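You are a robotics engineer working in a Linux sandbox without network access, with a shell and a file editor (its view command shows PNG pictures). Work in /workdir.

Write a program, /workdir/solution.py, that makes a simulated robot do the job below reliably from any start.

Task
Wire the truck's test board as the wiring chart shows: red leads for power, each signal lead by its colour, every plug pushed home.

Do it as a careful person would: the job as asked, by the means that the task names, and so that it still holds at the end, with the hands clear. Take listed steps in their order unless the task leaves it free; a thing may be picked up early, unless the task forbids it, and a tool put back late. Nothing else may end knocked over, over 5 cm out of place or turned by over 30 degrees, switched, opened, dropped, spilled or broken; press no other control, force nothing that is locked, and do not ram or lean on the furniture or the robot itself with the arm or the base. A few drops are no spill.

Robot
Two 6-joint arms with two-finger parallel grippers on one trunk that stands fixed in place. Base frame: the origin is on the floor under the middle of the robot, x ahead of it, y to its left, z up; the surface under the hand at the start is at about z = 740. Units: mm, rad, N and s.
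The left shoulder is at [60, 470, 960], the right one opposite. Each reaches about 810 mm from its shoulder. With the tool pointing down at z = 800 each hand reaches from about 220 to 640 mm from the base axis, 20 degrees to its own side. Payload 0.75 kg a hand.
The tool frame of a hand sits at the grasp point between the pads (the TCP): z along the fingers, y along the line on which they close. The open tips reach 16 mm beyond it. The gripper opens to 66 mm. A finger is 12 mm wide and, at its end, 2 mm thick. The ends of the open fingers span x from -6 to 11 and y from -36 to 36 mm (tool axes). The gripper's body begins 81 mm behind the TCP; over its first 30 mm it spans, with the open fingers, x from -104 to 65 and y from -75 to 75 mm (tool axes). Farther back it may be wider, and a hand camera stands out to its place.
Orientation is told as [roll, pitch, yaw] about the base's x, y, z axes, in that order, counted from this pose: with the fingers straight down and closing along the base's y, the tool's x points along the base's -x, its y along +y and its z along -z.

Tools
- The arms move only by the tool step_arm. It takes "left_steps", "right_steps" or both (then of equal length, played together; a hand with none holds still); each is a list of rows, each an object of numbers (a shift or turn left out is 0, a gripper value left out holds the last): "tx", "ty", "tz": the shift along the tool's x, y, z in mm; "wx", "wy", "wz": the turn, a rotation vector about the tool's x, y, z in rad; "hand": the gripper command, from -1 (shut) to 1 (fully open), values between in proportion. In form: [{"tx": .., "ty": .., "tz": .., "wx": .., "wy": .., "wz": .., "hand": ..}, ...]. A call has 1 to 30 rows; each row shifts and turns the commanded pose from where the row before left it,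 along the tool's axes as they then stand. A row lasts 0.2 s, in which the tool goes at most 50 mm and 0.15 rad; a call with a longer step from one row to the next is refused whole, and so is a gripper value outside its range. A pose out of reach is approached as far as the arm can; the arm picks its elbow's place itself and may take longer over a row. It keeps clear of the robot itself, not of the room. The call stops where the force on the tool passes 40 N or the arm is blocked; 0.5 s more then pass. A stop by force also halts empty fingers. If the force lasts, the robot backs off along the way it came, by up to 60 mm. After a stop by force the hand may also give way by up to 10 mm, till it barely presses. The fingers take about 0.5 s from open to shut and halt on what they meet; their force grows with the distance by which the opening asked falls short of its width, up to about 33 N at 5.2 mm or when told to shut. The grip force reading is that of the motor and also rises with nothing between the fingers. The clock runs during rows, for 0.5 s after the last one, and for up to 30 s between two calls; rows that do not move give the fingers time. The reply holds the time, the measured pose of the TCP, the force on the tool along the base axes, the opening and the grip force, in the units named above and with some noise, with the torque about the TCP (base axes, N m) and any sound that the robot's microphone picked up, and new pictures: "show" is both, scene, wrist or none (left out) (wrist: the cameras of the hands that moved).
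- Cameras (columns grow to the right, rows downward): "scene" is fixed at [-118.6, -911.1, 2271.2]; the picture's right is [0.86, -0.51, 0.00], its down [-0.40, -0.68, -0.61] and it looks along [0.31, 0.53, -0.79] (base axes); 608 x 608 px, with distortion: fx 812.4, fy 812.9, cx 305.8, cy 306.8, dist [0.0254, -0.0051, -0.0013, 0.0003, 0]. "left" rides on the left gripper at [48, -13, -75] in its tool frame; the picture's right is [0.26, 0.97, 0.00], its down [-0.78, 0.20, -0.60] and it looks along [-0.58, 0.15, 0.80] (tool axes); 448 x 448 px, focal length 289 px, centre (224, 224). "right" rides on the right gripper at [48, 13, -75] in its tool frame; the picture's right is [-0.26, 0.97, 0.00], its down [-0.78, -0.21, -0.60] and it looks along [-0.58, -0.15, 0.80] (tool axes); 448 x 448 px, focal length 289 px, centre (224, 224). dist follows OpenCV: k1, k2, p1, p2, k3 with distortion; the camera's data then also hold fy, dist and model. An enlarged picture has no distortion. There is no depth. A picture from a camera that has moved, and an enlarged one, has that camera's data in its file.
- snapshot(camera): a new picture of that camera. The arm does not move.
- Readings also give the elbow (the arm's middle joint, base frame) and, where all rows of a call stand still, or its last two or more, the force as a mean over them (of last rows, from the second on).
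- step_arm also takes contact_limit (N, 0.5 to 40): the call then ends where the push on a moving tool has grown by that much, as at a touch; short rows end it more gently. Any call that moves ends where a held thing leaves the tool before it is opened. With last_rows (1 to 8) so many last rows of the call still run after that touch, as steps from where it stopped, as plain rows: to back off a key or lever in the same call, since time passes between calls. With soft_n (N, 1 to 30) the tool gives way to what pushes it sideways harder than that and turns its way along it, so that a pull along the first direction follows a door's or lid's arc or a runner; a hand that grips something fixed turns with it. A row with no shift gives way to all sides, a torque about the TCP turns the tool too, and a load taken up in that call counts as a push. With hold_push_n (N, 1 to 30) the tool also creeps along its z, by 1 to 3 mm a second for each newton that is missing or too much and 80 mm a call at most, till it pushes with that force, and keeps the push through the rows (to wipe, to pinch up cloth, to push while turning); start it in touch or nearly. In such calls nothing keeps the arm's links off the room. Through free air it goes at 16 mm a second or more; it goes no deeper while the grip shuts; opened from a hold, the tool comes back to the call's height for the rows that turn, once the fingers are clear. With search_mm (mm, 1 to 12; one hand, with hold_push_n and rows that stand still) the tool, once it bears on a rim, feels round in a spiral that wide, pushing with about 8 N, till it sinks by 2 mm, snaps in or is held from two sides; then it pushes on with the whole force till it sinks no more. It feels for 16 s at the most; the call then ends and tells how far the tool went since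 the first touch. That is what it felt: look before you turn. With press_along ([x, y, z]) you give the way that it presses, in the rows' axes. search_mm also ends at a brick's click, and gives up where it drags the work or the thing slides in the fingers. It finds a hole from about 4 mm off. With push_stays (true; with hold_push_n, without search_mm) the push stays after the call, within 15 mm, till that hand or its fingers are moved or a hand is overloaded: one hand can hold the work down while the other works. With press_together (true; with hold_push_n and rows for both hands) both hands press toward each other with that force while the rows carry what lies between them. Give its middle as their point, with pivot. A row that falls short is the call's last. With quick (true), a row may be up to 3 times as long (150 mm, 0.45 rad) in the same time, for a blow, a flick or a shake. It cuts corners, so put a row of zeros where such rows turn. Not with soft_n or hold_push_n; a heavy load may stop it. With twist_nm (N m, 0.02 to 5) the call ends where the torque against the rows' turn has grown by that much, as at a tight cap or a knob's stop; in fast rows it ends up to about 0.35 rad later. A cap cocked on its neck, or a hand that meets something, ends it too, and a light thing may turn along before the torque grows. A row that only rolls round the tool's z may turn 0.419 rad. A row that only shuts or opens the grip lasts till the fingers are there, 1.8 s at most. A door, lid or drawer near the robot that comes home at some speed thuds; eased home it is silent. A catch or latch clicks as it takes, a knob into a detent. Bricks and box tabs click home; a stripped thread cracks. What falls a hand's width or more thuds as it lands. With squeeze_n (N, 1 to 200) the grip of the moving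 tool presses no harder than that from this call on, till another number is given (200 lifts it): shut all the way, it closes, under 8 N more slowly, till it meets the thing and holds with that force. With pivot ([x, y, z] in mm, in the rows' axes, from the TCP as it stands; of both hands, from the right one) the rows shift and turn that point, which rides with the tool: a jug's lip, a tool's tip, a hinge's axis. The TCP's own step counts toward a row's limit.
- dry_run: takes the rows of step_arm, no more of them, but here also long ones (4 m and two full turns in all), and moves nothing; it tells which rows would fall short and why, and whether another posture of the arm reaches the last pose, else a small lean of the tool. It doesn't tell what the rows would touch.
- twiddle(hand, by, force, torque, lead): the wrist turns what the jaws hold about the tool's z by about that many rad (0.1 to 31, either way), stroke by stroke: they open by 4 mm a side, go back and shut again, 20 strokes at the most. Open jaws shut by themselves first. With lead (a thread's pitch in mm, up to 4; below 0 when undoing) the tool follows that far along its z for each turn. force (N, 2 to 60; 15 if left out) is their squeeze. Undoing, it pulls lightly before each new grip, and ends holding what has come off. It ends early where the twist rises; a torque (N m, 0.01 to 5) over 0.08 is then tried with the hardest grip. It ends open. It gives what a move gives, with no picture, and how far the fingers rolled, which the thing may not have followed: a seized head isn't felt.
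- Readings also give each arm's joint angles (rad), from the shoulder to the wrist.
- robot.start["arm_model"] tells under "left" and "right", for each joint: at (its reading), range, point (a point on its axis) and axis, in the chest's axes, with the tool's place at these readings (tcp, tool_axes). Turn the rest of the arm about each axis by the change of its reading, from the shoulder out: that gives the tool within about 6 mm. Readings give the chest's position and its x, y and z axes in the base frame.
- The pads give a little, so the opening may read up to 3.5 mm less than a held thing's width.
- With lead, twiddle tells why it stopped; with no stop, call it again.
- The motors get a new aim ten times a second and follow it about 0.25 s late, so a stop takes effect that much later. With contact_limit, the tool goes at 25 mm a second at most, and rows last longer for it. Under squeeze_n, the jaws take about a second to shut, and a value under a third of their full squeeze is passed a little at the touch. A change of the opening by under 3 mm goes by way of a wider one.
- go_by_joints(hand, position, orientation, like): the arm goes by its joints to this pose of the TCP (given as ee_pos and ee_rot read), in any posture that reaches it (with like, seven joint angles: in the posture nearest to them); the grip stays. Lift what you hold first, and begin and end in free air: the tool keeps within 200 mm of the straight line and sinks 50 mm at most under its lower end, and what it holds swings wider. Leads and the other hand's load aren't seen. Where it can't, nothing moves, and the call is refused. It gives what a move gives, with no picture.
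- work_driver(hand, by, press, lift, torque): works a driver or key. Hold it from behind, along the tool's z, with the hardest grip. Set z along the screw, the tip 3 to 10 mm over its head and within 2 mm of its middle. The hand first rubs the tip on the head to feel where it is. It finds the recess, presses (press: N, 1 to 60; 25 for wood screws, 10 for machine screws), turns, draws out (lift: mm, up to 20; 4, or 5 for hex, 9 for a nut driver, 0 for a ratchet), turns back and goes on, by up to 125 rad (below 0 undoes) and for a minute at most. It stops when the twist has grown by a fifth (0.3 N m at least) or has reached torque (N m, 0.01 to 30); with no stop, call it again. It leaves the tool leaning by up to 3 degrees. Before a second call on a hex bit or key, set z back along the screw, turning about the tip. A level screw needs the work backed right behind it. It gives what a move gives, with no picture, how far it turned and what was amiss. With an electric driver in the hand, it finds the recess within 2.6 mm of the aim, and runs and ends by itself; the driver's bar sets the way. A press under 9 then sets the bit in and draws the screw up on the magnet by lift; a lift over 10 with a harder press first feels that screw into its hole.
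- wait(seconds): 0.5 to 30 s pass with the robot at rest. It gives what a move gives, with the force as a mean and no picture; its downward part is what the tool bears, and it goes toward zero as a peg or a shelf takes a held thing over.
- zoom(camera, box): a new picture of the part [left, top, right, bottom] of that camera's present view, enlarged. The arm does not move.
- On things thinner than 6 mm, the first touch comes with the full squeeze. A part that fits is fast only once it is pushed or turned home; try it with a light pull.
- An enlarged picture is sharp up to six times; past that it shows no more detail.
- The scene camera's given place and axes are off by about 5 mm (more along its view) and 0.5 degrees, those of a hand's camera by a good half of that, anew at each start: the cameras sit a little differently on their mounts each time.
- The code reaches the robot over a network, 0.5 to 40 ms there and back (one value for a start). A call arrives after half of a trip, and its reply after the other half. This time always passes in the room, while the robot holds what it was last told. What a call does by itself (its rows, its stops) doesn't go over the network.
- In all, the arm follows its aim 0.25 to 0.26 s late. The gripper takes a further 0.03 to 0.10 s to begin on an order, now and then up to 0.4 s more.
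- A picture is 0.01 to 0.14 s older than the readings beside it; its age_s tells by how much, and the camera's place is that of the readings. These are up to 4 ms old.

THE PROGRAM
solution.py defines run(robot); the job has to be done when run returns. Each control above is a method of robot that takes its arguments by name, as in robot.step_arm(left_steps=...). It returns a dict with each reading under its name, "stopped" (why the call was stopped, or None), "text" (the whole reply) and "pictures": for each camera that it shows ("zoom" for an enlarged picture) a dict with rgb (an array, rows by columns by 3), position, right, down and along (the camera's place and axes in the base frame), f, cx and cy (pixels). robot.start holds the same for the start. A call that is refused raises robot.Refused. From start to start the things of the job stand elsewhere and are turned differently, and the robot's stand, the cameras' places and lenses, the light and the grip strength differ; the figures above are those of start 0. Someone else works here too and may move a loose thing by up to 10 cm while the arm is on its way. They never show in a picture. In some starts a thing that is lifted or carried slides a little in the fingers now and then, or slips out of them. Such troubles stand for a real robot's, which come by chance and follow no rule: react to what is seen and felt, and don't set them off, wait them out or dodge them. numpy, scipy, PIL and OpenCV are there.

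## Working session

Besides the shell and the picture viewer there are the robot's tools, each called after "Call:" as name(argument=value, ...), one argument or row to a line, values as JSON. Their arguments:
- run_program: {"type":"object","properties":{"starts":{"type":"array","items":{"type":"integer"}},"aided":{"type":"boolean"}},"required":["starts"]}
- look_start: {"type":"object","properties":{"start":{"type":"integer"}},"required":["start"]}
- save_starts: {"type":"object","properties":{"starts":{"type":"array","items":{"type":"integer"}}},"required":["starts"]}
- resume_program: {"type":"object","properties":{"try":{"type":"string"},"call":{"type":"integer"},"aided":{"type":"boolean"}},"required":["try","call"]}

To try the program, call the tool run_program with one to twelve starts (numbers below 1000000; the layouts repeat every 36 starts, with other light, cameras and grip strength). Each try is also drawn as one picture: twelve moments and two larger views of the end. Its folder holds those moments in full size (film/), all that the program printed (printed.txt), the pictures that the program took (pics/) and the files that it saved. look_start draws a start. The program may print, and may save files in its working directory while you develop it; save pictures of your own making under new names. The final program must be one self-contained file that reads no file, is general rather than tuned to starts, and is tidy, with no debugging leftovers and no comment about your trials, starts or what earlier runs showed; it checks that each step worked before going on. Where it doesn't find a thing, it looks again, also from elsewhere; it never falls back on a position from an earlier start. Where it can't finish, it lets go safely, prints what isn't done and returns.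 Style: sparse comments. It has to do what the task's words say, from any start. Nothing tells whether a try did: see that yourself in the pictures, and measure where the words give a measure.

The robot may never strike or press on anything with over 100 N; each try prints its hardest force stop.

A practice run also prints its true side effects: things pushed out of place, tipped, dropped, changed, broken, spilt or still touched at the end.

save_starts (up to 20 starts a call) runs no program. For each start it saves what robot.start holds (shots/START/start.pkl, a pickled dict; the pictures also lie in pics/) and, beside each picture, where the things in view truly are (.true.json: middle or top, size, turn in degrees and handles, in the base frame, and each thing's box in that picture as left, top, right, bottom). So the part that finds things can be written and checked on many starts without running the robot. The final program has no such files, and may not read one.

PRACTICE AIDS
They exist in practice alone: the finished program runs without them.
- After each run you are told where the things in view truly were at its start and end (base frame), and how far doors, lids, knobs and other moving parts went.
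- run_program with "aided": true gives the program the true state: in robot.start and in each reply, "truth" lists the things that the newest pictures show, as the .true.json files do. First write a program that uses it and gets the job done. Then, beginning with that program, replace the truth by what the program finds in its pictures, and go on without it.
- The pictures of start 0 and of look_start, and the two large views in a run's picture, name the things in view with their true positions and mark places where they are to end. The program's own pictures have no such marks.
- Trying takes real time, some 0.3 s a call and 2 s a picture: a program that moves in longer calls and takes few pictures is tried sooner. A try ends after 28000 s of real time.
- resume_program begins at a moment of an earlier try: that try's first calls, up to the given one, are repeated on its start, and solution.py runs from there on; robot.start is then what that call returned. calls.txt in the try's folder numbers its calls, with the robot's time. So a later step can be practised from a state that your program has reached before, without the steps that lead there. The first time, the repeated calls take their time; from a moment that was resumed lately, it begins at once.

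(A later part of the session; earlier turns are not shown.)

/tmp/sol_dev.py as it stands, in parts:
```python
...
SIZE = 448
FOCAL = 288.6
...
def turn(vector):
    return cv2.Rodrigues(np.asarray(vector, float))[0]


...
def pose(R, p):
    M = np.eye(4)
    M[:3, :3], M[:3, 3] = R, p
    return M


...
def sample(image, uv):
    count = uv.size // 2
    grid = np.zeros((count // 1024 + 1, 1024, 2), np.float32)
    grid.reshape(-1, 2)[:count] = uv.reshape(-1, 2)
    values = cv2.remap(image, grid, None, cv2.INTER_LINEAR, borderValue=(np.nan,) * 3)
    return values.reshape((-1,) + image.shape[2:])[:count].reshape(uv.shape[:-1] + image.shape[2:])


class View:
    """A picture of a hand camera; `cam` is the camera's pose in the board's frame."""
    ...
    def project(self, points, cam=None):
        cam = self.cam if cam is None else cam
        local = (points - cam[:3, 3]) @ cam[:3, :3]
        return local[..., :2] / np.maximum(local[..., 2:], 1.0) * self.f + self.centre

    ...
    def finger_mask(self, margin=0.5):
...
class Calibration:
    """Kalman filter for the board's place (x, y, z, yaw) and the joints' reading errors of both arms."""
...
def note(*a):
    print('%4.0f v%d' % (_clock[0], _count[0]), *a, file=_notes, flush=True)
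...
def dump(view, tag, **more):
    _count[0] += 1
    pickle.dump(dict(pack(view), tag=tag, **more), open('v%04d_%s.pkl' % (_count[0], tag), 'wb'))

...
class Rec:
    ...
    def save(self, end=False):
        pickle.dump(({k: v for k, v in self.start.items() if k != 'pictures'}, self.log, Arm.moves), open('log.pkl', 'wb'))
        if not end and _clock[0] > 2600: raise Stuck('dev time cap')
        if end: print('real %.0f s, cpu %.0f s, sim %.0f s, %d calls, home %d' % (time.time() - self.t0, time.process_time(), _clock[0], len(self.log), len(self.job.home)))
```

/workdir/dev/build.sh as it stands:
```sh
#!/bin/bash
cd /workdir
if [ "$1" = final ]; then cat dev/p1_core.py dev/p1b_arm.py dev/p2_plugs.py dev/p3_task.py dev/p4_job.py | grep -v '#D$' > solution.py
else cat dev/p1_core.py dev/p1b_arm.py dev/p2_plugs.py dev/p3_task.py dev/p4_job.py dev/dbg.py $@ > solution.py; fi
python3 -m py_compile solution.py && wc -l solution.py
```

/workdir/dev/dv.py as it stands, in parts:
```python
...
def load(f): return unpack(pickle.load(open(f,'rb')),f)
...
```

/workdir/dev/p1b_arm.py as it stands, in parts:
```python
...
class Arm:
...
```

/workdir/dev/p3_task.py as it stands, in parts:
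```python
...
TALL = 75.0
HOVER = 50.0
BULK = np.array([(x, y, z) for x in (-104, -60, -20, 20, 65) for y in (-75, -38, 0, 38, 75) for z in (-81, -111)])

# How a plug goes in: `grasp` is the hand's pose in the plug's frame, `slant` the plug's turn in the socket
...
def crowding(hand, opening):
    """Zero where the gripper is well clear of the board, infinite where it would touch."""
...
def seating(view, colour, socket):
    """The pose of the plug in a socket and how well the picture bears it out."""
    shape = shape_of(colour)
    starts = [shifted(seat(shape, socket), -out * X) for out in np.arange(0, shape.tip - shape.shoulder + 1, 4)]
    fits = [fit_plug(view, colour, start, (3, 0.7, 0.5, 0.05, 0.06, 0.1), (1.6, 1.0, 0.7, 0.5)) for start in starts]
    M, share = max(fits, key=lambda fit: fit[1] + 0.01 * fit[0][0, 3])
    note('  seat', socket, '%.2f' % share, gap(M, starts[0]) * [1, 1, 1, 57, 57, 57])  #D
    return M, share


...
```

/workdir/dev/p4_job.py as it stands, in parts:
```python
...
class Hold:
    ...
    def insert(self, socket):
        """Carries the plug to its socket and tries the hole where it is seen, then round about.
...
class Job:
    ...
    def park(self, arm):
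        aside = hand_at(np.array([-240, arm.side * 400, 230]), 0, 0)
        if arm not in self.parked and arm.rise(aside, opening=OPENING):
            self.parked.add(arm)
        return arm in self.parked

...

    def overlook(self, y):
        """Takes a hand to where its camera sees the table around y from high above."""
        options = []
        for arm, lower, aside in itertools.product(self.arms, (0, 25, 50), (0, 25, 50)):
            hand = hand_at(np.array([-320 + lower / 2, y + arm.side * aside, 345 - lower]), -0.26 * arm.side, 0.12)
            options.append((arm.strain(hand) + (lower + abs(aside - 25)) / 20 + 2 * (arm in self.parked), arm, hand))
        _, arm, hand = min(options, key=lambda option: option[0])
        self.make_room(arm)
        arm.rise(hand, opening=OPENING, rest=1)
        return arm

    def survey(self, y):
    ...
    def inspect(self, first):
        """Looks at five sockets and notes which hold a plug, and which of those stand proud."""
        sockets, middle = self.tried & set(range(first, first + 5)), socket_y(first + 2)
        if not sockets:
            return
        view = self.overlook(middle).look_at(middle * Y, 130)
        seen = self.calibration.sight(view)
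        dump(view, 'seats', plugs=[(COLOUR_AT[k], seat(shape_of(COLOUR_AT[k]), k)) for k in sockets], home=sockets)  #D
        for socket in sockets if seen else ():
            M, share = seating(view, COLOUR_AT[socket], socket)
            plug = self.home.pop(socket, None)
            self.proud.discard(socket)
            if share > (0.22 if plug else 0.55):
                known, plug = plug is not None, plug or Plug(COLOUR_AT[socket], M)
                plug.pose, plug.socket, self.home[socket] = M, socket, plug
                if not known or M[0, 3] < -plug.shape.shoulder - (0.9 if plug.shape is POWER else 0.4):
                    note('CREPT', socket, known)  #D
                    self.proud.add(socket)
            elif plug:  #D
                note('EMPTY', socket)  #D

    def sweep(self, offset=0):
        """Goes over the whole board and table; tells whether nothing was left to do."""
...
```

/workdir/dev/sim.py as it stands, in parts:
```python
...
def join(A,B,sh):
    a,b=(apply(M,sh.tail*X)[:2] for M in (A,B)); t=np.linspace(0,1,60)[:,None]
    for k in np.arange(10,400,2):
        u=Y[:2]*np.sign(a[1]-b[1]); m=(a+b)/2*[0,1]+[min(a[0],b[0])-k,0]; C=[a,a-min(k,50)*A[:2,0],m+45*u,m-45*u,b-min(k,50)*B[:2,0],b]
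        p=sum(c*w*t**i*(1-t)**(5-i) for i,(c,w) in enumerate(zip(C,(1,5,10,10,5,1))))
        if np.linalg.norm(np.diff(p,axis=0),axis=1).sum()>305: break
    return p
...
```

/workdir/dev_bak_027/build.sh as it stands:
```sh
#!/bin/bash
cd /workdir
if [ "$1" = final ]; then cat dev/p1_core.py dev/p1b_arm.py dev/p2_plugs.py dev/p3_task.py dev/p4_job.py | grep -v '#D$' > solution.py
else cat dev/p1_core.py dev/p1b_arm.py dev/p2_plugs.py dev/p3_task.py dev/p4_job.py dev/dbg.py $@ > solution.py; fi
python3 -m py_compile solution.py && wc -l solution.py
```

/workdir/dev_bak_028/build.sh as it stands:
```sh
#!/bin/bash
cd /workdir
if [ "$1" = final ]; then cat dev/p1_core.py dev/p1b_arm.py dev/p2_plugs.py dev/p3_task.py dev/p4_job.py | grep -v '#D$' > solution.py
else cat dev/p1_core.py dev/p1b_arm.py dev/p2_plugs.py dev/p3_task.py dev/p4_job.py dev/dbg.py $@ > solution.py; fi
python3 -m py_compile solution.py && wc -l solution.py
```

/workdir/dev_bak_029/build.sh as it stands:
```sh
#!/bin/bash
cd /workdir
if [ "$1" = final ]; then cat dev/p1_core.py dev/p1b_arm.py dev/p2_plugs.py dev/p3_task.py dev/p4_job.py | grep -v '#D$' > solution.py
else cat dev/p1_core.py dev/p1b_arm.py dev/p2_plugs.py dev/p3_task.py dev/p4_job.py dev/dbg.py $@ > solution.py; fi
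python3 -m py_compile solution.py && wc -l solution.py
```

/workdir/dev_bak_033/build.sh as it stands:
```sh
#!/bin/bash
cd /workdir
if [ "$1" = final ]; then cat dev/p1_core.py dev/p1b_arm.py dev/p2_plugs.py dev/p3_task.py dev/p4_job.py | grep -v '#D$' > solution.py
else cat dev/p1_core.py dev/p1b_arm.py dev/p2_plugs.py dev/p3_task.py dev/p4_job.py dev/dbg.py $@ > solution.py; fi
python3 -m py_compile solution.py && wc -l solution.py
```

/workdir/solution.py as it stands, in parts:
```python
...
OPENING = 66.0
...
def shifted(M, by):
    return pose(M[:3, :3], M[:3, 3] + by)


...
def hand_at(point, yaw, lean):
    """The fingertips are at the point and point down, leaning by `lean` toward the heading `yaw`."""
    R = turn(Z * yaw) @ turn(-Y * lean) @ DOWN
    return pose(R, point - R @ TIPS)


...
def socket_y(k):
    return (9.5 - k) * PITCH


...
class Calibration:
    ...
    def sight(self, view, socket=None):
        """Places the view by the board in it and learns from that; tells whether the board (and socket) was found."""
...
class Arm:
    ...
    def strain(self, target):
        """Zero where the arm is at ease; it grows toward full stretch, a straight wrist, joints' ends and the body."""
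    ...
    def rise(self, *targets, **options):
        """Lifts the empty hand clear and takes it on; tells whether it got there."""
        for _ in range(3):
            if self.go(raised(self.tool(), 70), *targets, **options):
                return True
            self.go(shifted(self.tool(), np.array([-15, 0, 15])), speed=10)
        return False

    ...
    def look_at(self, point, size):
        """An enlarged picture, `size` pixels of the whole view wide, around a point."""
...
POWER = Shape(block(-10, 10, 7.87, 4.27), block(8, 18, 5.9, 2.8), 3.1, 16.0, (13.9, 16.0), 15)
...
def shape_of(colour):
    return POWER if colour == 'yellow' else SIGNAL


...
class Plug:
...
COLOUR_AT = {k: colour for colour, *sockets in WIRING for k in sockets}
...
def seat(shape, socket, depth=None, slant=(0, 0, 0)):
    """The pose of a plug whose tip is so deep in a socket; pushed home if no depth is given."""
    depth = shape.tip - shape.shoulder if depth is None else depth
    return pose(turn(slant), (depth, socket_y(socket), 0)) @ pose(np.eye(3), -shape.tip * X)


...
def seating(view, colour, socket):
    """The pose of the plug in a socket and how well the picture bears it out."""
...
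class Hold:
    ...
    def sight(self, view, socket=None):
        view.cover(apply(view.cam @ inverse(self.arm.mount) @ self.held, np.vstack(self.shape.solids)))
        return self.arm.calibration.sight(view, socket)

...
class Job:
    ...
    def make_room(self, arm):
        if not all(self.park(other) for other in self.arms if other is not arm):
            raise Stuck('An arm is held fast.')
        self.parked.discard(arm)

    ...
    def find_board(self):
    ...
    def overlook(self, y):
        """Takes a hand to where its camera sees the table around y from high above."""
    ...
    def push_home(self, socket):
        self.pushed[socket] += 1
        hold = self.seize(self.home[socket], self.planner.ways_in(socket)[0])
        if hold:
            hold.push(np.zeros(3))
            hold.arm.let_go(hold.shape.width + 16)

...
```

```bash
cd /workdir; cat > dev/res2.py <<'E'
import pickle,sys,numpy as np
st=pickle.load(open('/workdir/shots/%s/start.pkl'%sys.argv[1],'rb'))
keep={k:np.array(st[k]).tolist() if k!='arm_model' else {n:{a:np.array(b).tolist() for a,b in m.items()} for n,m in st[k].items()} for k in ('arm_model','chest position')}
open('/workdir/solution.py','a').write('''

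def steep(job, y, x, z, lean):
    options = []
    for arm, (aside, yaw) in itertools.product(job.arms, ((0, 0.26), (60, 0.55), (120, 0.8))):
        hand = hand_at(np.array([x, y + arm.side * aside, z]), -yaw * arm.side, lean)
        options.append((arm.strain(hand) + aside / 60 + 2 * (arm in job.parked), arm, hand))
    _, arm, hand = min(options, key=lambda option: option[0])
    job.make_room(arm)
    arm.rise(hand, opening=OPENING, rest=1)
    return arm

def examine(job, first, arm, size, tag):
    view = arm.look_at(socket_y(first + 2) * Y, size)
    seen = job.calibration.sight(view)
    sockets = range(first, first + 5)
    dump(view, tag, plugs=[(COLOUR_AT[k], seat(shape_of(COLOUR_AT[k]), k)) for k in sockets], home=sockets, seen=seen)
    note(tag, first, seen, arm.name, view.cam[:3, 3])
    for k in sockets: seating(view, COLOUR_AT[k], k)

def run(robot):
    cv2.setNumThreads(1)
    now = robot.wait(seconds=0.5)
    robot = Rec(robot); robot.start = dict(now, **%r)
    job = Job(robot); robot.job = job
    job.find_board()
    for first in (0, 5, 10, 15):
        examine(job, first, job.overlook(socket_y(first + 2)), 130, 'far')
        examine(job, first, steep(job, socket_y(first + 2), -25, 170, 0.2), 270, 'steep')
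        examine(job, first, steep(job, socket_y(first + 2), -25, 230, 0.15), 210, 'high')
    for k in %s:
        plug = Plug(COLOUR_AT[k], seat(shape_of(COLOUR_AT[k]), k)); plug.socket = k; job.home[k] = plug
        job.push_home(k)
        first = k // 5 * 5
        examine(job, first, steep(job, socket_y(first + 2), -25, 170, 0.2), 270, 'steep')
    robot.save(True)
'''%(keep,sys.argv[2]))
E
dev/build.sh
```

```text
2105 solution.py
```

```bash
cd /workdir; python3 dev/res2.py 393394 "[1]"; python3 -m py_compile solution.py
```

```text
(no output)
```

Call:
resume_program(
  try="033_start393394",
  call=839,
  aided=true,
)

```text
start 393394: the program ran to its end; ended at 1437 s after 57 calls; force stops 2, the hardest at 40 N; side effects: none; picture: runs/035_start393394/film.png
truly, at the start (base frame, mm): red power lead middle [471.0, 340.0, 745.0]; power plug middle [547.0, 397.0, 744.0], turned -67.0 degrees; power plug middle [563.0, 358.0, 744.0], turned -67.0 degrees; red power lead middle [402.0, 435.0, 743.0]; power plug middle [489.0, 395.0, 744.0], turned -127.0 degrees; power plug middle [463.0, 362.0, 744.0], turned -127.0 degrees; red power lead middle [476.0, 237.0, 743.0]; power plug middle [559.0, 204.0, 744.0], turned -112.0 degrees; power plug middle [543.0, 165.0, 744.0], turned -112.0 degrees; red power lead middle [339.0, 172.0, 744.0]; power plug middle [420.0, 231.0, 744.0], turned -65.0 degrees; power plug middle [427.0, 193.0, 745.0], turned -61.0 degrees; red power lead middle [347.0, 114.0, 745.0]; power plug middle [433.0, 142.0, 744.0], turned -88.0 degrees; power plug middle [445.0, 105.0, 745.0], turned -84.0 degrees; black signal lead middle [439.0, -149.0, 743.0]
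truly, at the end (base frame, mm): red power lead middle [486.0, 426.0, 764.0]; power plug middle [575.0, 489.0, 772.0], turned -90.0 degrees; power plug middle [575.0, 363.0, 772.0], turned -90.0 degrees; red power lead middle [484.0, 363.0, 757.0]; power plug middle [575.0, 405.0, 772.0], turned -90.0 degrees; power plug middle [575.0, 321.0, 772.0], turned -90.0 degrees; red power lead middle [492.0, 368.0, 762.0]; power plug middle [575.0, 447.0, 772.0], turned -90.0 degrees; power plug middle [575.0, 279.0, 772.0], turned -90.0 degrees; red power lead middle [484.0, 195.0, 758.0]; power plug middle [575.0, 237.0, 772.0], turned -90.0 degrees; power plug middle [575.0, 153.0, 772.0], turned -90.0 degrees; red power lead middle [484.0, 153.0, 759.0]; power plug middle [575.0, 195.0, 772.0], turned -90.0 degrees; power plug middle [575.0, 111.0, 772.0], turned -90.0 degrees; black signal lead middle [492.0, 6.0, 761.0]
real 72 s, cpu 7 s, sim 1437 s, 56 calls, home 1
```

```bash
cd /workdir; ls runs | tail -4; cut -c1-140 runs/035_start393394/notes.txt | grep -v "seat \(1[0-9]\)" | head -90
```

```text
033_start888235
033_start939250
033_start963382
035_start393394
   0 v0 blur 0.07
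   0 v0 blur 0.17
1360 v0   sight 288.0 0.0 75.6 105/120,42/44 chi 2.7
1360 v0   sight 577.0 0.0 4.2 174/175,39/40 chi 1.6
1365 v0   sight 288.0 0.0 35.2 196/199,40/43 chi 3.4
1365 v0   sight 577.0 0.0 0.6 142/142,28/28 chi 4.1
1371 v0   sight 994.0 0.0 8.2 124/124,28/28 chi 4.1
1371 v1 far 0 True left [-369.   344.2  430.8]
1371 v1   seat 0 0.93 [-0.3  0.2 -0.1  2.5  3.   1.5]
1371 v1   seat 1 0.92 [-0.3  0.2 -0.  -0.   3.3 -0.8]
1371 v1   seat 2 0.92 [ 0.1 -0.3 -0.2 -2.2 -0.3 -0.1]
1371 v1   seat 3 0.92 [-0.2 -0.2 -0.2 -3.9  4.4 -1.8]
1371 v1   seat 4 0.88 [-0.3 -0.7 -0.2 -6.7  4.4 -3.2]
1374 v1   sight 478.0 0.0 3.9 106/106,24/24 chi 3.0
1374 v2 steep 0 True left [-83.3 320.8 253. ]
1374 v2   seat 0 0.94 [ 0.7  0.3 -0.1  3.5 -0.1  0.4]
1374 v2   seat 1 0.94 [-0.5  0.6 -0.3  3.2  1.7 -1. ]
1374 v2   seat 2 0.95 [ 0.7 -0.2 -0.1  0.4 -0.5  0.1]
1374 v2   seat 3 0.94 [ 0.8 -0.3 -0.3 -8.2 -0.9 -1.3]
1374 v2   seat 4 0.94 [ 0.7 -0.2 -0.1 -2.5 -1.4  0.2]
1376 v2   sight 615.0 0.0 2.5 98/98,21/21 chi 0.9
1376 v3 high 0 True left [-84.  320.4 312.5]
1376 v3   seat 0 0.95 [ 0.7  0.3 -0.1  5.1 -2.2  0.1]
1376 v3   seat 1 0.95 [-0.6  0.5 -0.2  2.9  1.4 -1. ]
1376 v3   seat 2 0.93 [ 0.7 -0.2 -0.1  0.8 -1.   0.1]
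1376 v3   seat 3 0.94 [ 0.7 -0.2 -0.2 -6.3 -0.1 -1.1]
1376 v3   seat 4 0.89 [ 0.8 -0.3 -0.1 -4.5 -0.9 -0.3]
1379 v3   sight 994.0 0.0 5.8 157/157,32/32 chi 2.0
1379 v4 far 5 True left [-378.   136.6  428.5]
1379 v4   seat 5 0.92 [ 0.4  0.1 -0.1  2.7  0.2  0.7]
1379 v4   seat 6 0.91 [ 0.1 -0.2  0.  -0.1  0.2  0.1]
1379 v4   seat 7 0.90 [ 0.4 -0.3 -0.2 -1.3  0.3 -0.6]
1379 v4   seat 8 0.90 [ 0.3 -0.1 -0.2 -4.2  0.2 -0.8]
1379 v4   seat 9 0.81 [-0.2 -0.5 -0.2 -5.5  5.2 -2.9]
1382 v4   sight 478.0 0.0 3.2 131/131,26/26 chi 1.0
1382 v5 steep 5 True left [-87.8 109.1 250.4]
1382 v5   seat 5 0.94 [ 0.6  0.2 -0.2  3.7 -0.   0.2]
1382 v5   seat 6 0.94 [ 0.6  0.1 -0.2  4.4 -0.5  0.7]
1382 v5   seat 7 0.95 [ 0.5 -0.1 -0.1  0.7 -1.1  0. ]
1382 v5   seat 8 0.93 [ 0.6 -0.3 -0.3 -7.2 -0.1 -1.2]
1382 v5   seat 9 0.90 [ 0.7 -0.2 -0.3 -4.2  0.4 -0.6]
1385 v5   sight 615.0 0.0 2.9 133/135,28/30 chi 1.0
1385 v6 high 5 True left [-79.5 186.2 308.7]
1385 v6   seat 5 0.94 [ 0.6  0.1  0.1  0.4 -0.7 -0. ]
1385 v6   seat 6 0.93 [ 0.7 -0.3 -0.1 -5.2 -0.7 -0.8]
1385 v6   seat 7 0.86 [ 0.7 -0.3 -0.2 -5.5 -1.2 -0.5]
1385 v6   seat 8 0.94 [ 0.8 -0.  -0.2 -4.5 -1.5  0.2]
1385 v6   seat 9 0.91 [ 0.7 -0.3 -0.4  6.5 -3.4  1.6]
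1388 v6   sight 994.0 0.0 5.7 147/151,32/32 chi 2.0
1388 v7 far 10 True left [-364.7  -51.5  401.9]
1394 v7   sight 478.0 0.0 5.2 94/94,15/15 chi 4.9
1394 v8 steep 10 True right [ -80.1 -270.7  249.6]
1400 v8 STOP left None ['left hand out of reach, approached as far as the arm can'] [ 0.8  1.   0.2 -0.1  1.8  0.5] [-0.6  0.4  0. ]
1404 v8   sight 615.0 0.0 6.8 90/90,22/22 chi 0.8
1404 v9 high 10 True left [-165.5  -22.9  273.6]
1409 v9   sight 994.0 0.0 7.7 155/156,35/36 chi 2.0
1409 v10 far 15 True right [-380.3 -342.2  429. ]
1412 v10   sight 478.0 0.0 3.5 135/135,33/33 chi 2.2
1412 v11 steep 15 True right [ -87.9 -320.1  247.3]
1415 v11   sight 615.0 0.0 3.0 135/137,32/34 chi 1.5
1415 v12 high 15 True right [ -78.4 -394.2  308.2]
1415 v12 PLAN push 1
1421 v12   sight 288.0 0.0 4.5 41/41,9/9 chi 2.0
1421 v13  hover [ -9.8 357.3  -0.3] [-1.2  1.5 -1.2]
1422 v14  close 0.95 [-10.6 357.4   0.6] [ 0.   3.9 -1.1]
1424 v14  down [ 1.  -0.5 -0.1] [-2.6  0.6  1.4]
1426 v14  try 0 [ 9.5 -0.  -1.9] [-10.5   1.2  11.4] 
1427 v14  push 5 [ 9.6 -0.1 -1.9] [-19.4  -0.6   7.1] 
1428 v14  push 9 [ 9.7 -0.  -1.9] [-21.6  -0.6   3.9] 
1429 v14  push 12 [ 9.8 -0.1 -2. ] [-26.1   0.5   2.7] 
1430 v14  push 15 [10.2 -0.1 -1.8] [-29.2   0.9   0.4] 
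1431 v14  push 18 [12.2 -0.3 -0.9] [-31.3  -0.4  -2.2] 
1437 v14   sight 478.0 0.0 4.9 109/109,26/26 chi 0.7
1437 v15 steep 0 True left [-88.1 321.2 251.1]
1437 v15   seat 0 0.94 [ 0.6  0.1 -0.2  3.6 -0.1  0.1]
1437 v15   seat 1 0.93 [ 0.6 -0.  -0.2  4.2 -0.2  0.6]
1437 v15   seat 2 0.94 [ 0.7 -0.2 -0.2 -0.   0.1  0.1]
1437 v15   seat 3 0.93 [ 0.7 -0.3 -0.3 -8.1  0.3 -1.6]
1437 v15   seat 4 0.94 [ 0.7 -0.3 -0.1 -1.8 -0.  -0.4]
```

```bash
cd /workdir; cp final_033.py solution.py; python3 dev/dv.py 35 steep,high; ls runs/035_start393394/*.pkl | xargs -n1 basename | tr '\n' ' '
```

```text
log.pkl v0001_far.pkl v0002_steep.pkl v0003_high.pkl v0004_far.pkl v0005_steep.pkl v0006_high.pkl v0007_far.pkl v0008_steep.pkl v0009_high.pkl v0010_far.pkl v0011_steep.pkl v0012_high.pkl v0013_hover.pkl v0014_close.pkl v0015_steep.pkl 
```

View /workdir/out/m.png

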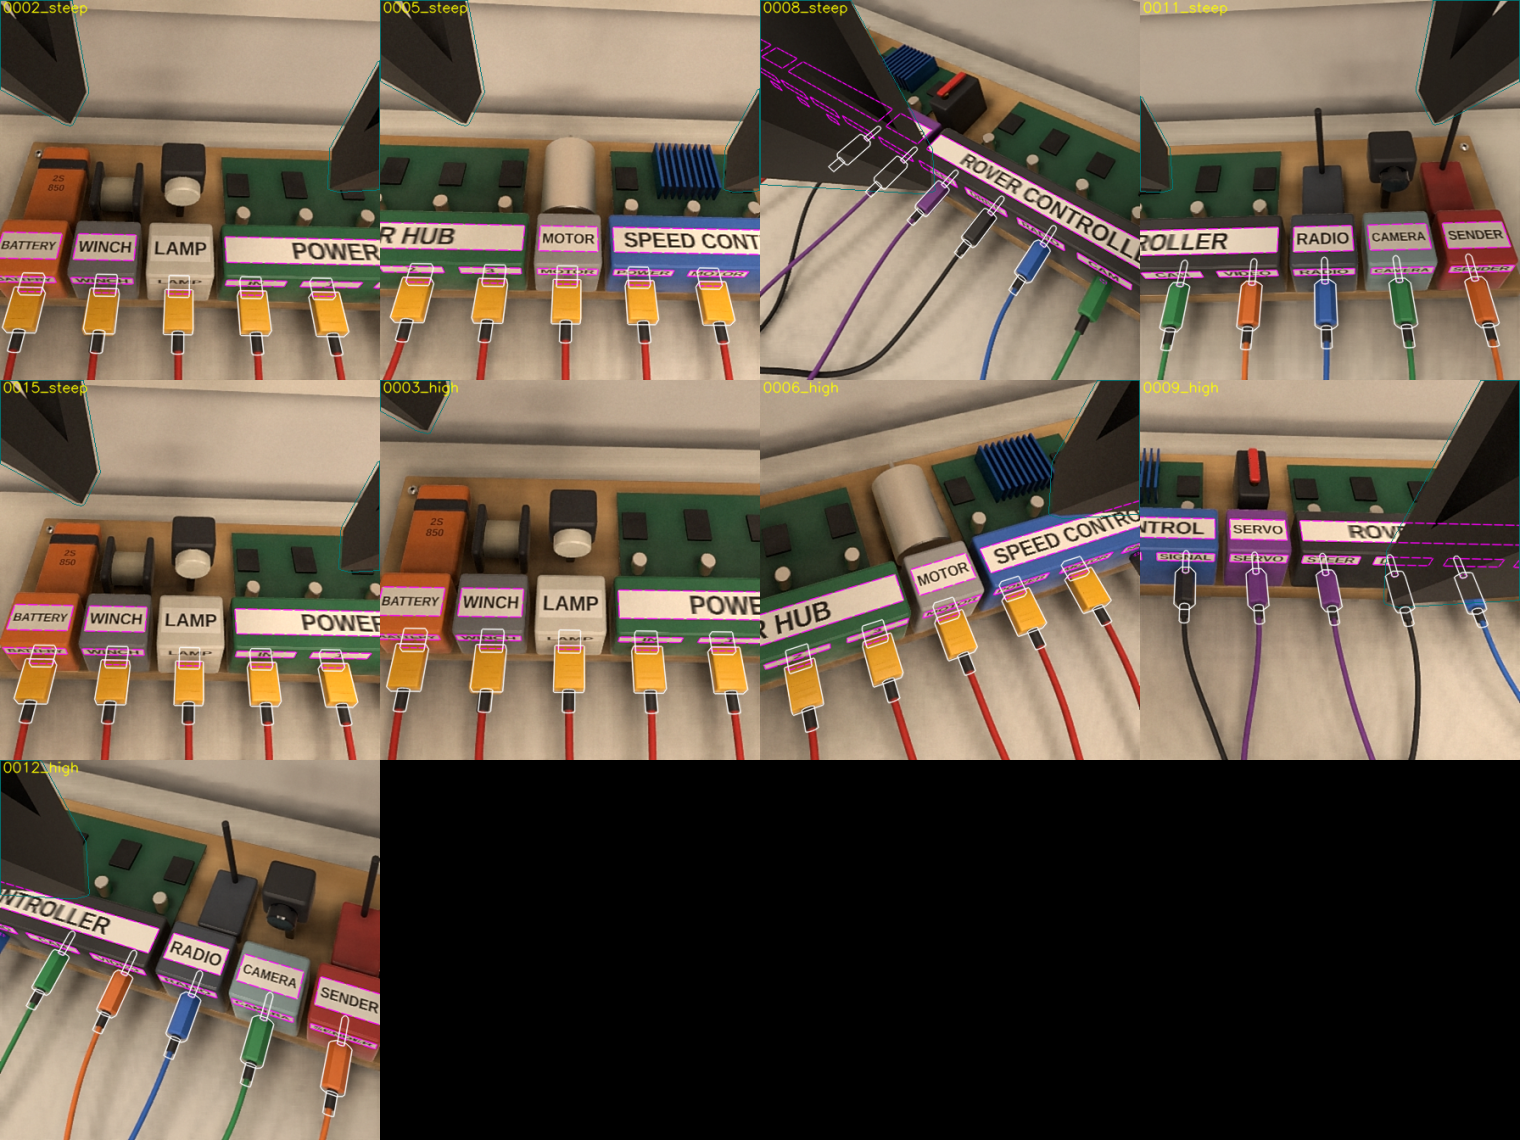

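```bash
cd /workdir; grep -E "seat 1[0-9]|far 1|steep 1|high 1" runs/035_start393394/notes.txt | cut -c1-90; cat > dev/k3.py <<'E'
import sys,types; sys.path.insert(0,'/workdir/dev')
from dv import *
rob=types.SimpleNamespace(start=pickle.load(open('/workdir/shots/0/start.pkl','rb'))); cal=Calibration(); arms=[Arm(rob,n,cal) for n in ('left','right')]
def visible(arm,hand,pts,mid,size):
    v=View.__new__(View); v.f=FOCAL; v.centre=np.array([223.5,223.5]); v.width=66.; v.mount=arm.mount; v.cam=hand@arm.mount
    free=(v.finger_mask()==0).astype(np.float32); uv=v.project(pts); c=np.clip(v.project(mid)-size/2,0,SIZE-size)
    return (np.nan_to_num(sample(free,uv))>0.9), np.minimum(uv-c,c+size-uv).min(0)
for bx,by in ((484,-50),(484,0),(535,-10),(585,90),(585,40),(585,-60),(585,-110)):
  cal.state[:2]=bx,by
  for k in (2,7,12,17):
    y=socket_y(k); pts=np.array([(x,y+d,z) for d in (-92,-84,-42,0,42,84,92) for x,z in ((-29,3),(0,4),(0,15),(10,22),(22,22))])
    out=[]
    for arm in arms:
      options=[]
      for aside,back in itertools.product((0,.2,.4,.6),(0,.1,.2)):
        hand=pose(turn((-arm.side*aside,-back,0)),y*Y)@hand_at(np.array([-35,0,170]),-0.26*arm.side,0.18)
        options.append((arm.strain(hand)+2*aside+15*back,aside,back,hand))
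      c,aside,back,hand=min(options,key=lambda o:o[0]); vis,m=visible(arm,hand,pts,y*Y,290)
      if c<5: out.append('%s c%.1f a%.1f b%.1f vis%.2f m%s cr%.0f'%(arm.name,c,aside,back,vis.mean(),m.round(),crowding(hand,66)))
    print(bx,by,k,' | '.join(out))
E
python3 dev/k3.py
```

```text
1388 v7 far 10 True left [-364.7  -51.5  401.9]
1388 v7   seat 10 0.61 [ 2.   0.  -0.1 -0.1  0.4 -0.4]
1388 v7   seat 11 0.49 [ 0.9  0.  -0.4  0.1  0.6 -1.4]
1388 v7   seat 12 0.93 [ 1.1  0.1 -0.  15.4 -0.3  0.1]
1388 v7   seat 13 0.41 [ 1.6 -0.2 -0.1 10.3 -0.3 -0.1]
1388 v7   seat 14 0.93 [ 1.2 -0.1  0.  -0.8 -0.   1.2]
1394 v8 steep 10 True right [ -80.1 -270.7  249.6]
1394 v8   seat 10 0.00 [0. 0. 0. 0. 0. 0.]
1394 v8   seat 11 0.50 [-3.7  0.4  0.2 -0.1  0.5 -1.8]
1394 v8   seat 12 0.90 [ 1.6 -0.3 -0.1 -5.1 -3.6 -3.2]
1394 v8   seat 13 0.92 [ 1.2 -0.1  0.2  9.6  0.1 -0. ]
1394 v8   seat 14 0.93 [ 1.5 -0.3 -0.1 -2.1 -2.6 -0.6]
1404 v9 high 10 True left [-165.5  -22.9  273.6]
1404 v9   seat 10 0.79 [ 1.7 -0.  -0.5 10.2 -0.2 -0.2]
1404 v9   seat 11 0.81 [ 1.5 -0.2 -0.3 12.6  0.  -2.2]
1404 v9   seat 12 0.91 [ 1.6 -0.2 -0.1  9.1 -1.6 -0.8]
1404 v9   seat 13 0.68 [ 0.   0.  -0.  -0.8 -0.6  0.4]
1404 v9   seat 14 0.86 [ 1.4 -0.4  0.  -0.6 -0.5  0.2]
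1409 v10 far 15 True right [-380.3 -342.2  429. ]
1409 v10   seat 15 0.92 [ 1.3 -0.1 -0.  -2.7 -0.4  0.2]
1409 v10   seat 16 0.86 [ 1.4 -0.   0.2  4.3 -0.1  0.6]
1409 v10   seat 17 0.92 [ 0.9 -0.   0.2  1.1  0.7  0.3]
1409 v10   seat 18 0.92 [ 1.2 -0.1  0.1  0.8  1.3  0.2]
1409 v10   seat 19 0.91 [0.3 0.3 0.  4.7 4.2 0.1]
1412 v11 steep 15 True right [ -87.9 -320.1  247.3]
1412 v11   seat 15 0.93 [ 1.6 -0.  -0.2 -6.7 -1.9 -0.5]
1412 v11   seat 16 0.93 [ 1.5 -0.   0.1  3.3 -1.   0.2]
1412 v11   seat 17 0.93 [ 1.4  0.   0.1  0.3 -0.5 -0.1]
1412 v11   seat 18 0.93 [ 1.5 -0.  -0.1  2.5 -1.3  0.2]
1412 v11   seat 19 0.92 [ 1.4  0.  -0.2  3.1 -0.3  0.1]
1415 v12 high 15 True right [ -78.4 -394.2  308.2]
1415 v12   seat 15 0.95 [ 1.9  0.1 -0.2 -2.9 -1.4  0. ]
1415 v12   seat 16 0.91 [ 1.6 -0.1  0.   5.  -1.5 -0. ]
1415 v12   seat 17 0.91 [ 1.6  0.  -0.  -0.5 -2.5 -0.6]
1415 v12   seat 18 0.92 [ 1.6 -0.1 -0.1 -2.3 -2.4 -0.2]
1415 v12   seat 19 0.93 [ 1.4 -0.1 -0.  -0.1 -1.1 -0.2]
484 -50 2 left c0.0 a0.0 b0.0 vis1.00 m[21. 47.] cr0
484 -50 7 left c0.0 a0.0 b0.0 vis1.00 m[21. 47.] cr0 | right c0.8 a0.4 b0.0 vis1.00 m[20. 34.] cr0
484 -50 12 left c1.2 a0.6 b0.0 vis1.00 m[28. 29.] cr0 | right c0.0 a0.0 b0.0 vis1.00 m[21. 47.] cr0
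484 -50 17 right c0.0 a0.0 b0.0 vis1.00 m[21. 47.] cr0
484 0 2 left c0.0 a0.0 b0.0 vis1.00 m[21. 47.] cr0
484 0 7 left c0.0 a0.0 b0.0 vis1.00 m[21. 47.] cr0 | right c0.8 a0.4 b0.0 vis1.00 m[20. 34.] cr0
484 0 12 left c0.8 a0.4 b0.0 vis1.00 m[20. 34.] cr0 | right c0.0 a0.0 b0.0 vis1.00 m[21. 47.] cr0
484 0 17 right c0.0 a0.0 b0.0 vis1.00 m[21. 47.] cr0
535 -10 2 left c0.0 a0.0 b0.0 vis1.00 m[21. 47.] cr0
535 -10 7 left c0.0 a0.0 b0.0 vis1.00 m[21. 47.] cr0 | right c1.2 a0.6 b0.0 vis1.00 m[28. 29.] cr0
535 -10 12 left c1.2 a0.6 b0.0 vis1.00 m[28. 29.] cr0 | right c0.0 a0.0 b0.0 vis1.00 m[21. 47.] cr0
535 -10 17 right c0.0 a0.0 b0.0 vis1.00 m[21. 47.] cr0
585 90 2 left c0.0 a0.0 b0.0 vis1.00 m[21. 47.] cr0
585 90 7 left c0.0 a0.0 b0.0 vis1.00 m[21. 47.] cr0
585 90 12 left c0.8 a0.4 b0.0 vis1.00 m[20. 34.] cr0 | right c0.8 a0.4 b0.0 vis1.00 m[20. 34.] cr0
585 90 17 right c0.0 a0.0 b0.0 vis1.00 m[21. 47.] cr0
585 40 2 left c0.0 a0.0 b0.0 vis1.00 m[21. 47.] cr0
585 40 7 left c0.2 a0.0 b0.0 vis1.00 m[21. 47.] cr0 | right c2.9 a0.6 b0.1 vis1.00 m[30. 27.] cr0
585 40 12 left c1.2 a0.6 b0.0 vis1.00 m[28. 29.] cr0 | right c0.6 a0.2 b0.0 vis1.00 m[18. 40.] cr0
585 40 17 right c0.0 a0.0 b0.0 vis1.00 m[21. 47.] cr0
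585 -60 2 left c0.0 a0.0 b0.0 vis1.00 m[21. 47.] cr0
585 -60 7 left c0.8 a0.4 b0.0 vis1.00 m[20. 34.] cr0 | right c1.2 a0.6 b0.0 vis1.00 m[28. 29.] cr0
585 -60 12 left c4.2 a0.6 b0.2 vis1.00 m[32. 25.] cr0 | right c0.0 a0.0 b0.0 vis1.00 m[21. 47.] cr0
585 -60 17 right c0.0 a0.0 b0.0 vis1.00 m[21. 47.] cr0
585 -110 2 left c0.0 a0.0 b0.0 vis1.00 m[21. 47.] cr0
585 -110 7 left c0.8 a0.4 b0.0 vis1.00 m[20. 34.] cr0 | right c0.8 a0.4 b0.0 vis1.00 m[20. 34.] cr0
585 -110 12 right c0.0 a0.0 b0.0 vis1.00 m[21. 47.] cr0
585 -110 17 right c0.0 a0.0 b0.0 vis1.00 m[21. 47.] cr0
```

```bash
cd /workdir; python3 - <<'E'
def sub(p,old,new):
    s=open(p).read(); assert s.count(old)==1,(p,old,s.count(old)); open(p,'w').write(s.replace(old,new))
T,J='dev/p3_task.py','dev/p4_job.py'
sub(T,"HOVER = 50.0\n","HOVER = 50.0\nSEATED = -9.4\n")
sub(T,'''    """The pose of the plug in a socket and how well the picture bears it out."""
    shape = shape_of(colour)
    starts = [shifted(seat(shape, socket), -out * X) for out in np.arange(0, shape.tip - shape.shoulder + 1, 4)]
''','''    """The pose of the plug in a socket and how well the picture bears it out. Pushed home, it is seen at SEATED."""
    outs = np.arange(0, shape_of(colour).tip - shape_of(colour).shoulder + 2, 2.5)
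    starts = [pose(np.eye(3), (SEATED - out, socket_y(socket), 0)) for out in outs]
''')
sub(J,'''    def overlook(self, y):
        """Takes a hand to where its camera sees the table around y from high above."""
        options = []
        for arm, lower, aside in itertools.product(self.arms, (0, 25, 50), (0, 25, 50)):
            hand = hand_at(np.array([-320 + lower / 2, y + arm.side * aside, 345 - lower]), -0.26 * arm.side, 0.12)
            options.append((arm.strain(hand) + (lower + abs(aside - 25)) / 20 + 2 * (arm in self.parked), arm, hand))
        _, arm, hand = min(options, key=lambda option: option[0])
        self.make_room(arm)
        arm.rise(hand, opening=OPENING, rest=1)
        return arm
''','''    def take_post(self, posts):
        """Goes to the handiest of several posts, given as (cost, arm, pose); returns the arm."""
        costs = [cost + arm.strain(hand) + 2 * (arm in self.parked) for cost, arm, hand in posts]
        _, arm, hand = posts[np.argmin(costs)]
        self.make_room(arm)
        arm.rise(hand, opening=OPENING, rest=1)
        return arm

    def overlook(self, y):
        """Takes a hand to where its camera sees the table around y from high above."""
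        posts = []
        for arm, lower, aside in itertools.product(self.arms, (0, 25, 50), (0, 25, 50)):
            hand = hand_at(np.array([-320 + lower / 2, y + arm.side * aside, 345 - lower]), -0.26 * arm.side, 0.12)
            posts.append(((lower + abs(aside - 25)) / 20, arm, hand))
        return self.take_post(posts)

    def peer(self, y):
        """A view of the sockets around y, or None. It is steep, so that a plug's tilt does not hide its depth."""
        for back, lean, size in ((35, 0.18, 285), (65, 0.25, 270)):
            posts = []
            for arm, tilt in itertools.product(self.arms, (0, 0.2, 0.4, 0.6)):
                hand = hand_at(np.array([-back, 0, 170]), -0.26 * arm.side, lean)
                posts.append((2 * tilt, arm, pose(turn(-arm.side * tilt * X), y * Y) @ hand))
            view = self.take_post(posts).look_at(y * Y, size)
            if self.calibration.sight(view):
                return view
            note('NOBOARD')  #D
        return None
''')
sub(J,'''        sockets, middle = self.tried & set(range(first, first + 5)), socket_y(first + 2)
        if not sockets:
            return
        view = self.overlook(middle).look_at(middle * Y, 130)
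        seen = self.calibration.sight(view)
        dump(view, 'seats', plugs=[(COLOUR_AT[k], seat(shape_of(COLOUR_AT[k]), k)) for k in sockets], home=sockets)  #D
        for socket in sockets if seen else ():
''','''        sockets = self.tried & set(range(first, first + 5))
        view = self.peer(socket_y(first + 2)) if sockets else None
        if view: dump(view, 'seats', plugs=[(COLOUR_AT[k], seat(shape_of(COLOUR_AT[k]), k)) for k in sockets], home=sockets)  #D
        for socket in sockets if view else ():
''')
sub(J,"if not known or M[0, 3] < -plug.shape.shoulder - (0.9 if plug.shape is POWER else 0.4):","if not known or M[0, 3] < SEATED - 0.8:")
s=open('dev/res2.py').read()
a,b=s.index("def steep("),s.index("def run(")
s=s[:a]+s[b:]
a,b=s.index("    for first in (0, 5, 10, 15):"),s.index("    robot.save(True)")
s=s[:a]+'''    job.tried = set(range(20))
    for k in range(20):
        plug = Plug(COLOUR_AT[k], seat(shape_of(COLOUR_AT[k]), k)); plug.socket = k; job.home[k] = plug
    for _ in range(3):
        if job.sweep(): break
    real = job.calibration.sight; calls = [0]
    def flaky(view, socket=None):
        calls[0] += 1
        return real(view, socket) and calls[0] %% 2 == 0
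    job.calibration.sight = flaky
    note('SECOND POST'); print(job.sweep(), job.proud)
    for arm in job.arms: job.park(arm)
'''+s[b:]
s=s.replace("%(keep,sys.argv[2])","%(keep,)")
open('dev/res3.py','w').write(s)
E
dev/build.sh; python3 dev/res3.py 393394; python3 -m py_compile solution.py
```

```text
2121 solution.py
```

Call:
resume_program(
  try="033_start393394",
  call=839,
  aided=true,
)

```text
start 393394: the program crashed; ended at 1402 s after 35 calls; force stops 0; side effects: none; picture: runs/036_start393394/film.png
truly, at the start (base frame, mm): red power lead middle [471.0, 340.0, 745.0]; power plug middle [547.0, 397.0, 744.0], turned -67.0 degrees; power plug middle [563.0, 358.0, 744.0], turned -67.0 degrees; red power lead middle [402.0, 435.0, 743.0]; power plug middle [489.0, 395.0, 744.0], turned -127.0 degrees; power plug middle [463.0, 362.0, 744.0], turned -127.0 degrees; red power lead middle [476.0, 237.0, 743.0]; power plug middle [559.0, 204.0, 744.0], turned -112.0 degrees; power plug middle [543.0, 165.0, 744.0], turned -112.0 degrees; red power lead middle [339.0, 172.0, 744.0]; power plug middle [420.0, 231.0, 744.0], turned -65.0 degrees; power plug middle [427.0, 193.0, 745.0], turned -61.0 degrees; red power lead middle [347.0, 114.0, 745.0]; power plug middle [433.0, 142.0, 744.0], turned -88.0 degrees; power plug middle [445.0, 105.0, 745.0], turned -84.0 degrees; black signal lead middle [439.0, -149.0, 743.0]
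truly, at the end (base frame, mm): red power lead middle [486.0, 426.0, 764.0]; power plug middle [575.0, 489.0, 772.0], turned -90.0 degrees; power plug middle [575.0, 363.0, 772.0], turned -90.0 degrees; red power lead middle [484.0, 363.0, 757.0]; power plug middle [575.0, 405.0, 772.0], turned -90.0 degrees; red power lead middle [492.0, 369.0, 762.0]; power plug middle [575.0, 447.0, 772.0], turned -90.0 degrees; power plug middle [575.0, 279.0, 772.0], turned -90.0 degrees; red power lead middle [484.0, 195.0, 758.0]; power plug middle [575.0, 237.0, 772.0], turned -90.0 degrees; power plug middle [575.0, 153.0, 772.0], turned -90.0 degrees; red power lead middle [484.0, 153.0, 759.0]; power plug middle [575.0, 195.0, 772.0], turned -90.0 degrees; power plug middle [575.0, 111.0, 772.0], turned -90.0 degrees; black signal lead middle [492.0, 6.0, 761.0]; purple signal lead middle [483.0, 4.0, 767.0]
Traceback (most recent call last):
  File "solution.py", line 2134, in run
    if job.sweep(): break
       ~~~~~~~~~^^
  File "solution.py", line 1829, in sweep
    self.survey_all([y + offset for y in (-350, -120, 120, 350) if len(self.home) < len(COLOUR_AT)])
    ~~~~~~~~~~~~~~~^^^^^^^^^^^^^^^^^^^^^^^^^^^^^^^^^^^^^^^^^^^^^^^^^^^^^^^^^^^^^^^^^^^^^^^^^^^^^^^^^
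  File "solution.py", line 1790, in survey_all
    self.planner.take_stock()
    ~~~~~~~~~~~~~~~~~~~~~~~^^
  File "solution.py", line 1350, in take_stock
    self.berth = distances(self.taken_without(self.leads))
                           ~~~~~~~~~~~~~~~~~~^^^^^^^^^^^^
  File "solution.py", line 1355, in taken_without
    taken = self.chart.taken(self.chart.grid) > 0.5
            ~~~~~~~~~~~~~~~~^^^^^^^^^^^^^^^^^
  File "solution.py", line 907, in taken
    return np.max([self.share(colour, points) for colour in self.maps], 0) * on_table(points, 3)
                                                            ^^^^^^^^^
AttributeError: 'Chart' object has no attribute 'maps'
```

```bash
cd /workdir; sed -i 's/    job.tried = set(range(20))/    job.survey(0); job.tried = set(range(20))/' dev/res3.py; dev/build.sh; python3 dev/res3.py 393394; python3 -m py_compile solution.py
```

```text
2121 solution.py
```

Call:
resume_program(
  try="033_start393394",
  call=839,
  aided=true,
)

```text
start 393394: the program ran to its end; ended at 1445 s after 65 calls; force stops 0; side effects: none; picture: runs/037_start393394/film.png
truly, at the start (base frame, mm): red power lead middle [471.0, 340.0, 745.0]; power plug middle [547.0, 397.0, 744.0], turned -67.0 degrees; power plug middle [563.0, 358.0, 744.0], turned -67.0 degrees; red power lead middle [402.0, 435.0, 743.0]; power plug middle [489.0, 395.0, 744.0], turned -127.0 degrees; power plug middle [463.0, 362.0, 744.0], turned -127.0 degrees; red power lead middle [476.0, 237.0, 743.0]; power plug middle [559.0, 204.0, 744.0], turned -112.0 degrees; power plug middle [543.0, 165.0, 744.0], turned -112.0 degrees; red power lead middle [339.0, 172.0, 744.0]; power plug middle [420.0, 231.0, 744.0], turned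 -65.0 degrees; power plug middle [427.0, 193.0, 745.0], turned -61.0 degrees; red power lead middle [347.0, 114.0, 745.0]; power plug middle [433.0, 142.0, 744.0], turned -88.0 degrees; power plug middle [445.0, 105.0, 745.0], turned -84.0 degrees; black signal lead middle [439.0, -149.0, 743.0]
truly, at the end (base frame, mm): red power lead middle [486.0, 425.0, 764.0]; power plug middle [575.0, 489.0, 772.0], turned -90.0 degrees; power plug middle [575.0, 363.0, 772.0], turned -90.0 degrees; red power lead middle [484.0, 363.0, 757.0]; power plug middle [575.0, 405.0, 772.0], turned -90.0 degrees; power plug middle [575.0, 321.0, 772.0], turned -90.0 degrees; red power lead middle [492.0, 369.0, 762.0]; power plug middle [575.0, 447.0, 772.0], turned -90.0 degrees; power plug middle [575.0, 279.0, 772.0], turned -90.0 degrees; red power lead middle [484.0, 195.0, 758.0]; power plug middle [575.0, 237.0, 772.0], turned -90.0 degrees; red power lead middle [484.0, 153.0, 759.0]; power plug middle [575.0, 195.0, 772.0], turned -90.0 degrees; black signal lead middle [492.0, 6.0, 761.0]; purple signal lead middle [483.0, 4.0, 767.0]; blue signal lead middle [486.0, -165.0, 760.0]
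True set()
real 102 s, cpu 12 s, sim 1445 s, 64 calls, home 20
```

```bash
cd /workdir; python3 - <<'E'
import re
row=[]
for l in open('runs/037_start393394/notes.txt'):
    m=re.search(r' seat (\d+) ([\d.]+) \[(.*)\]',l)
    if m: row.append('%s:%s(%s)'%(m[1],m[3].split()[0],m[2][1:]))
    elif re.search('CREPT|EMPTY|SECOND|STOP|PLAN',l):
        if row: print(' '.join(row)); row=[]
        print(l.strip()[:100])
print(' '.join(row))
E
python3 dev/dv.py 37 seats raw
```

```text
0:0.2(.92) 1:-1.(.95)
1376 v2 CREPT 1 True
2:0.2(.95) 3:0.1(.94) 4:0.2(.92) 5:0.1(.95) 6:0.1(.94) 7:0.(.95) 8:0.1(.93) 9:0.2(.92) 10:0.1(.86) 11:-0.2(.90) 12:0.(.93) 13:-0.1(.91) 14:0.3(.93) 15:0.2(.92) 16:-0.1(.92) 17:-0.4(.92) 18:-0.1(.92) 19:-0.2(.93)
1387 v5 PLAN push 1
0:0.1(.95) 1:0.2(.94) 2:0.1(.95) 3:0.2(.93) 4:0.1(.95) 5:0.1(.95) 6:0.1(.94) 7:0.(.95) 8:0.1(.94) 9:0.1(.91) 10:-0.(.80) 11:-0.2(.90) 12:0.1(.92) 13:-0.2(.87) 14:0.3(.93) 15:0.1(.93) 16:-0.1(.93) 17:-0.2(.92) 18:-0.1(.93) 19:-0.1(.94)
1422 v11 SECOND POST
15:0.(.93) 16:-0.2(.92) 17:-0.3(.92) 18:-0.1(.93) 19:0.1(.94) 10:-0.1(.82) 11:-0.2(.89) 12:-0.1(.94) 13:-0.(.76) 14:-0.5(.92) 5:0.2(.95) 6:0.2(.94) 7:0.1(.94) 8:0.2(.92) 9:0.3(.91) 0:0.3(.95) 1:0.2(.94) 2:0.1(.95) 3:0.2(.92) 4:0.1(.95)
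```

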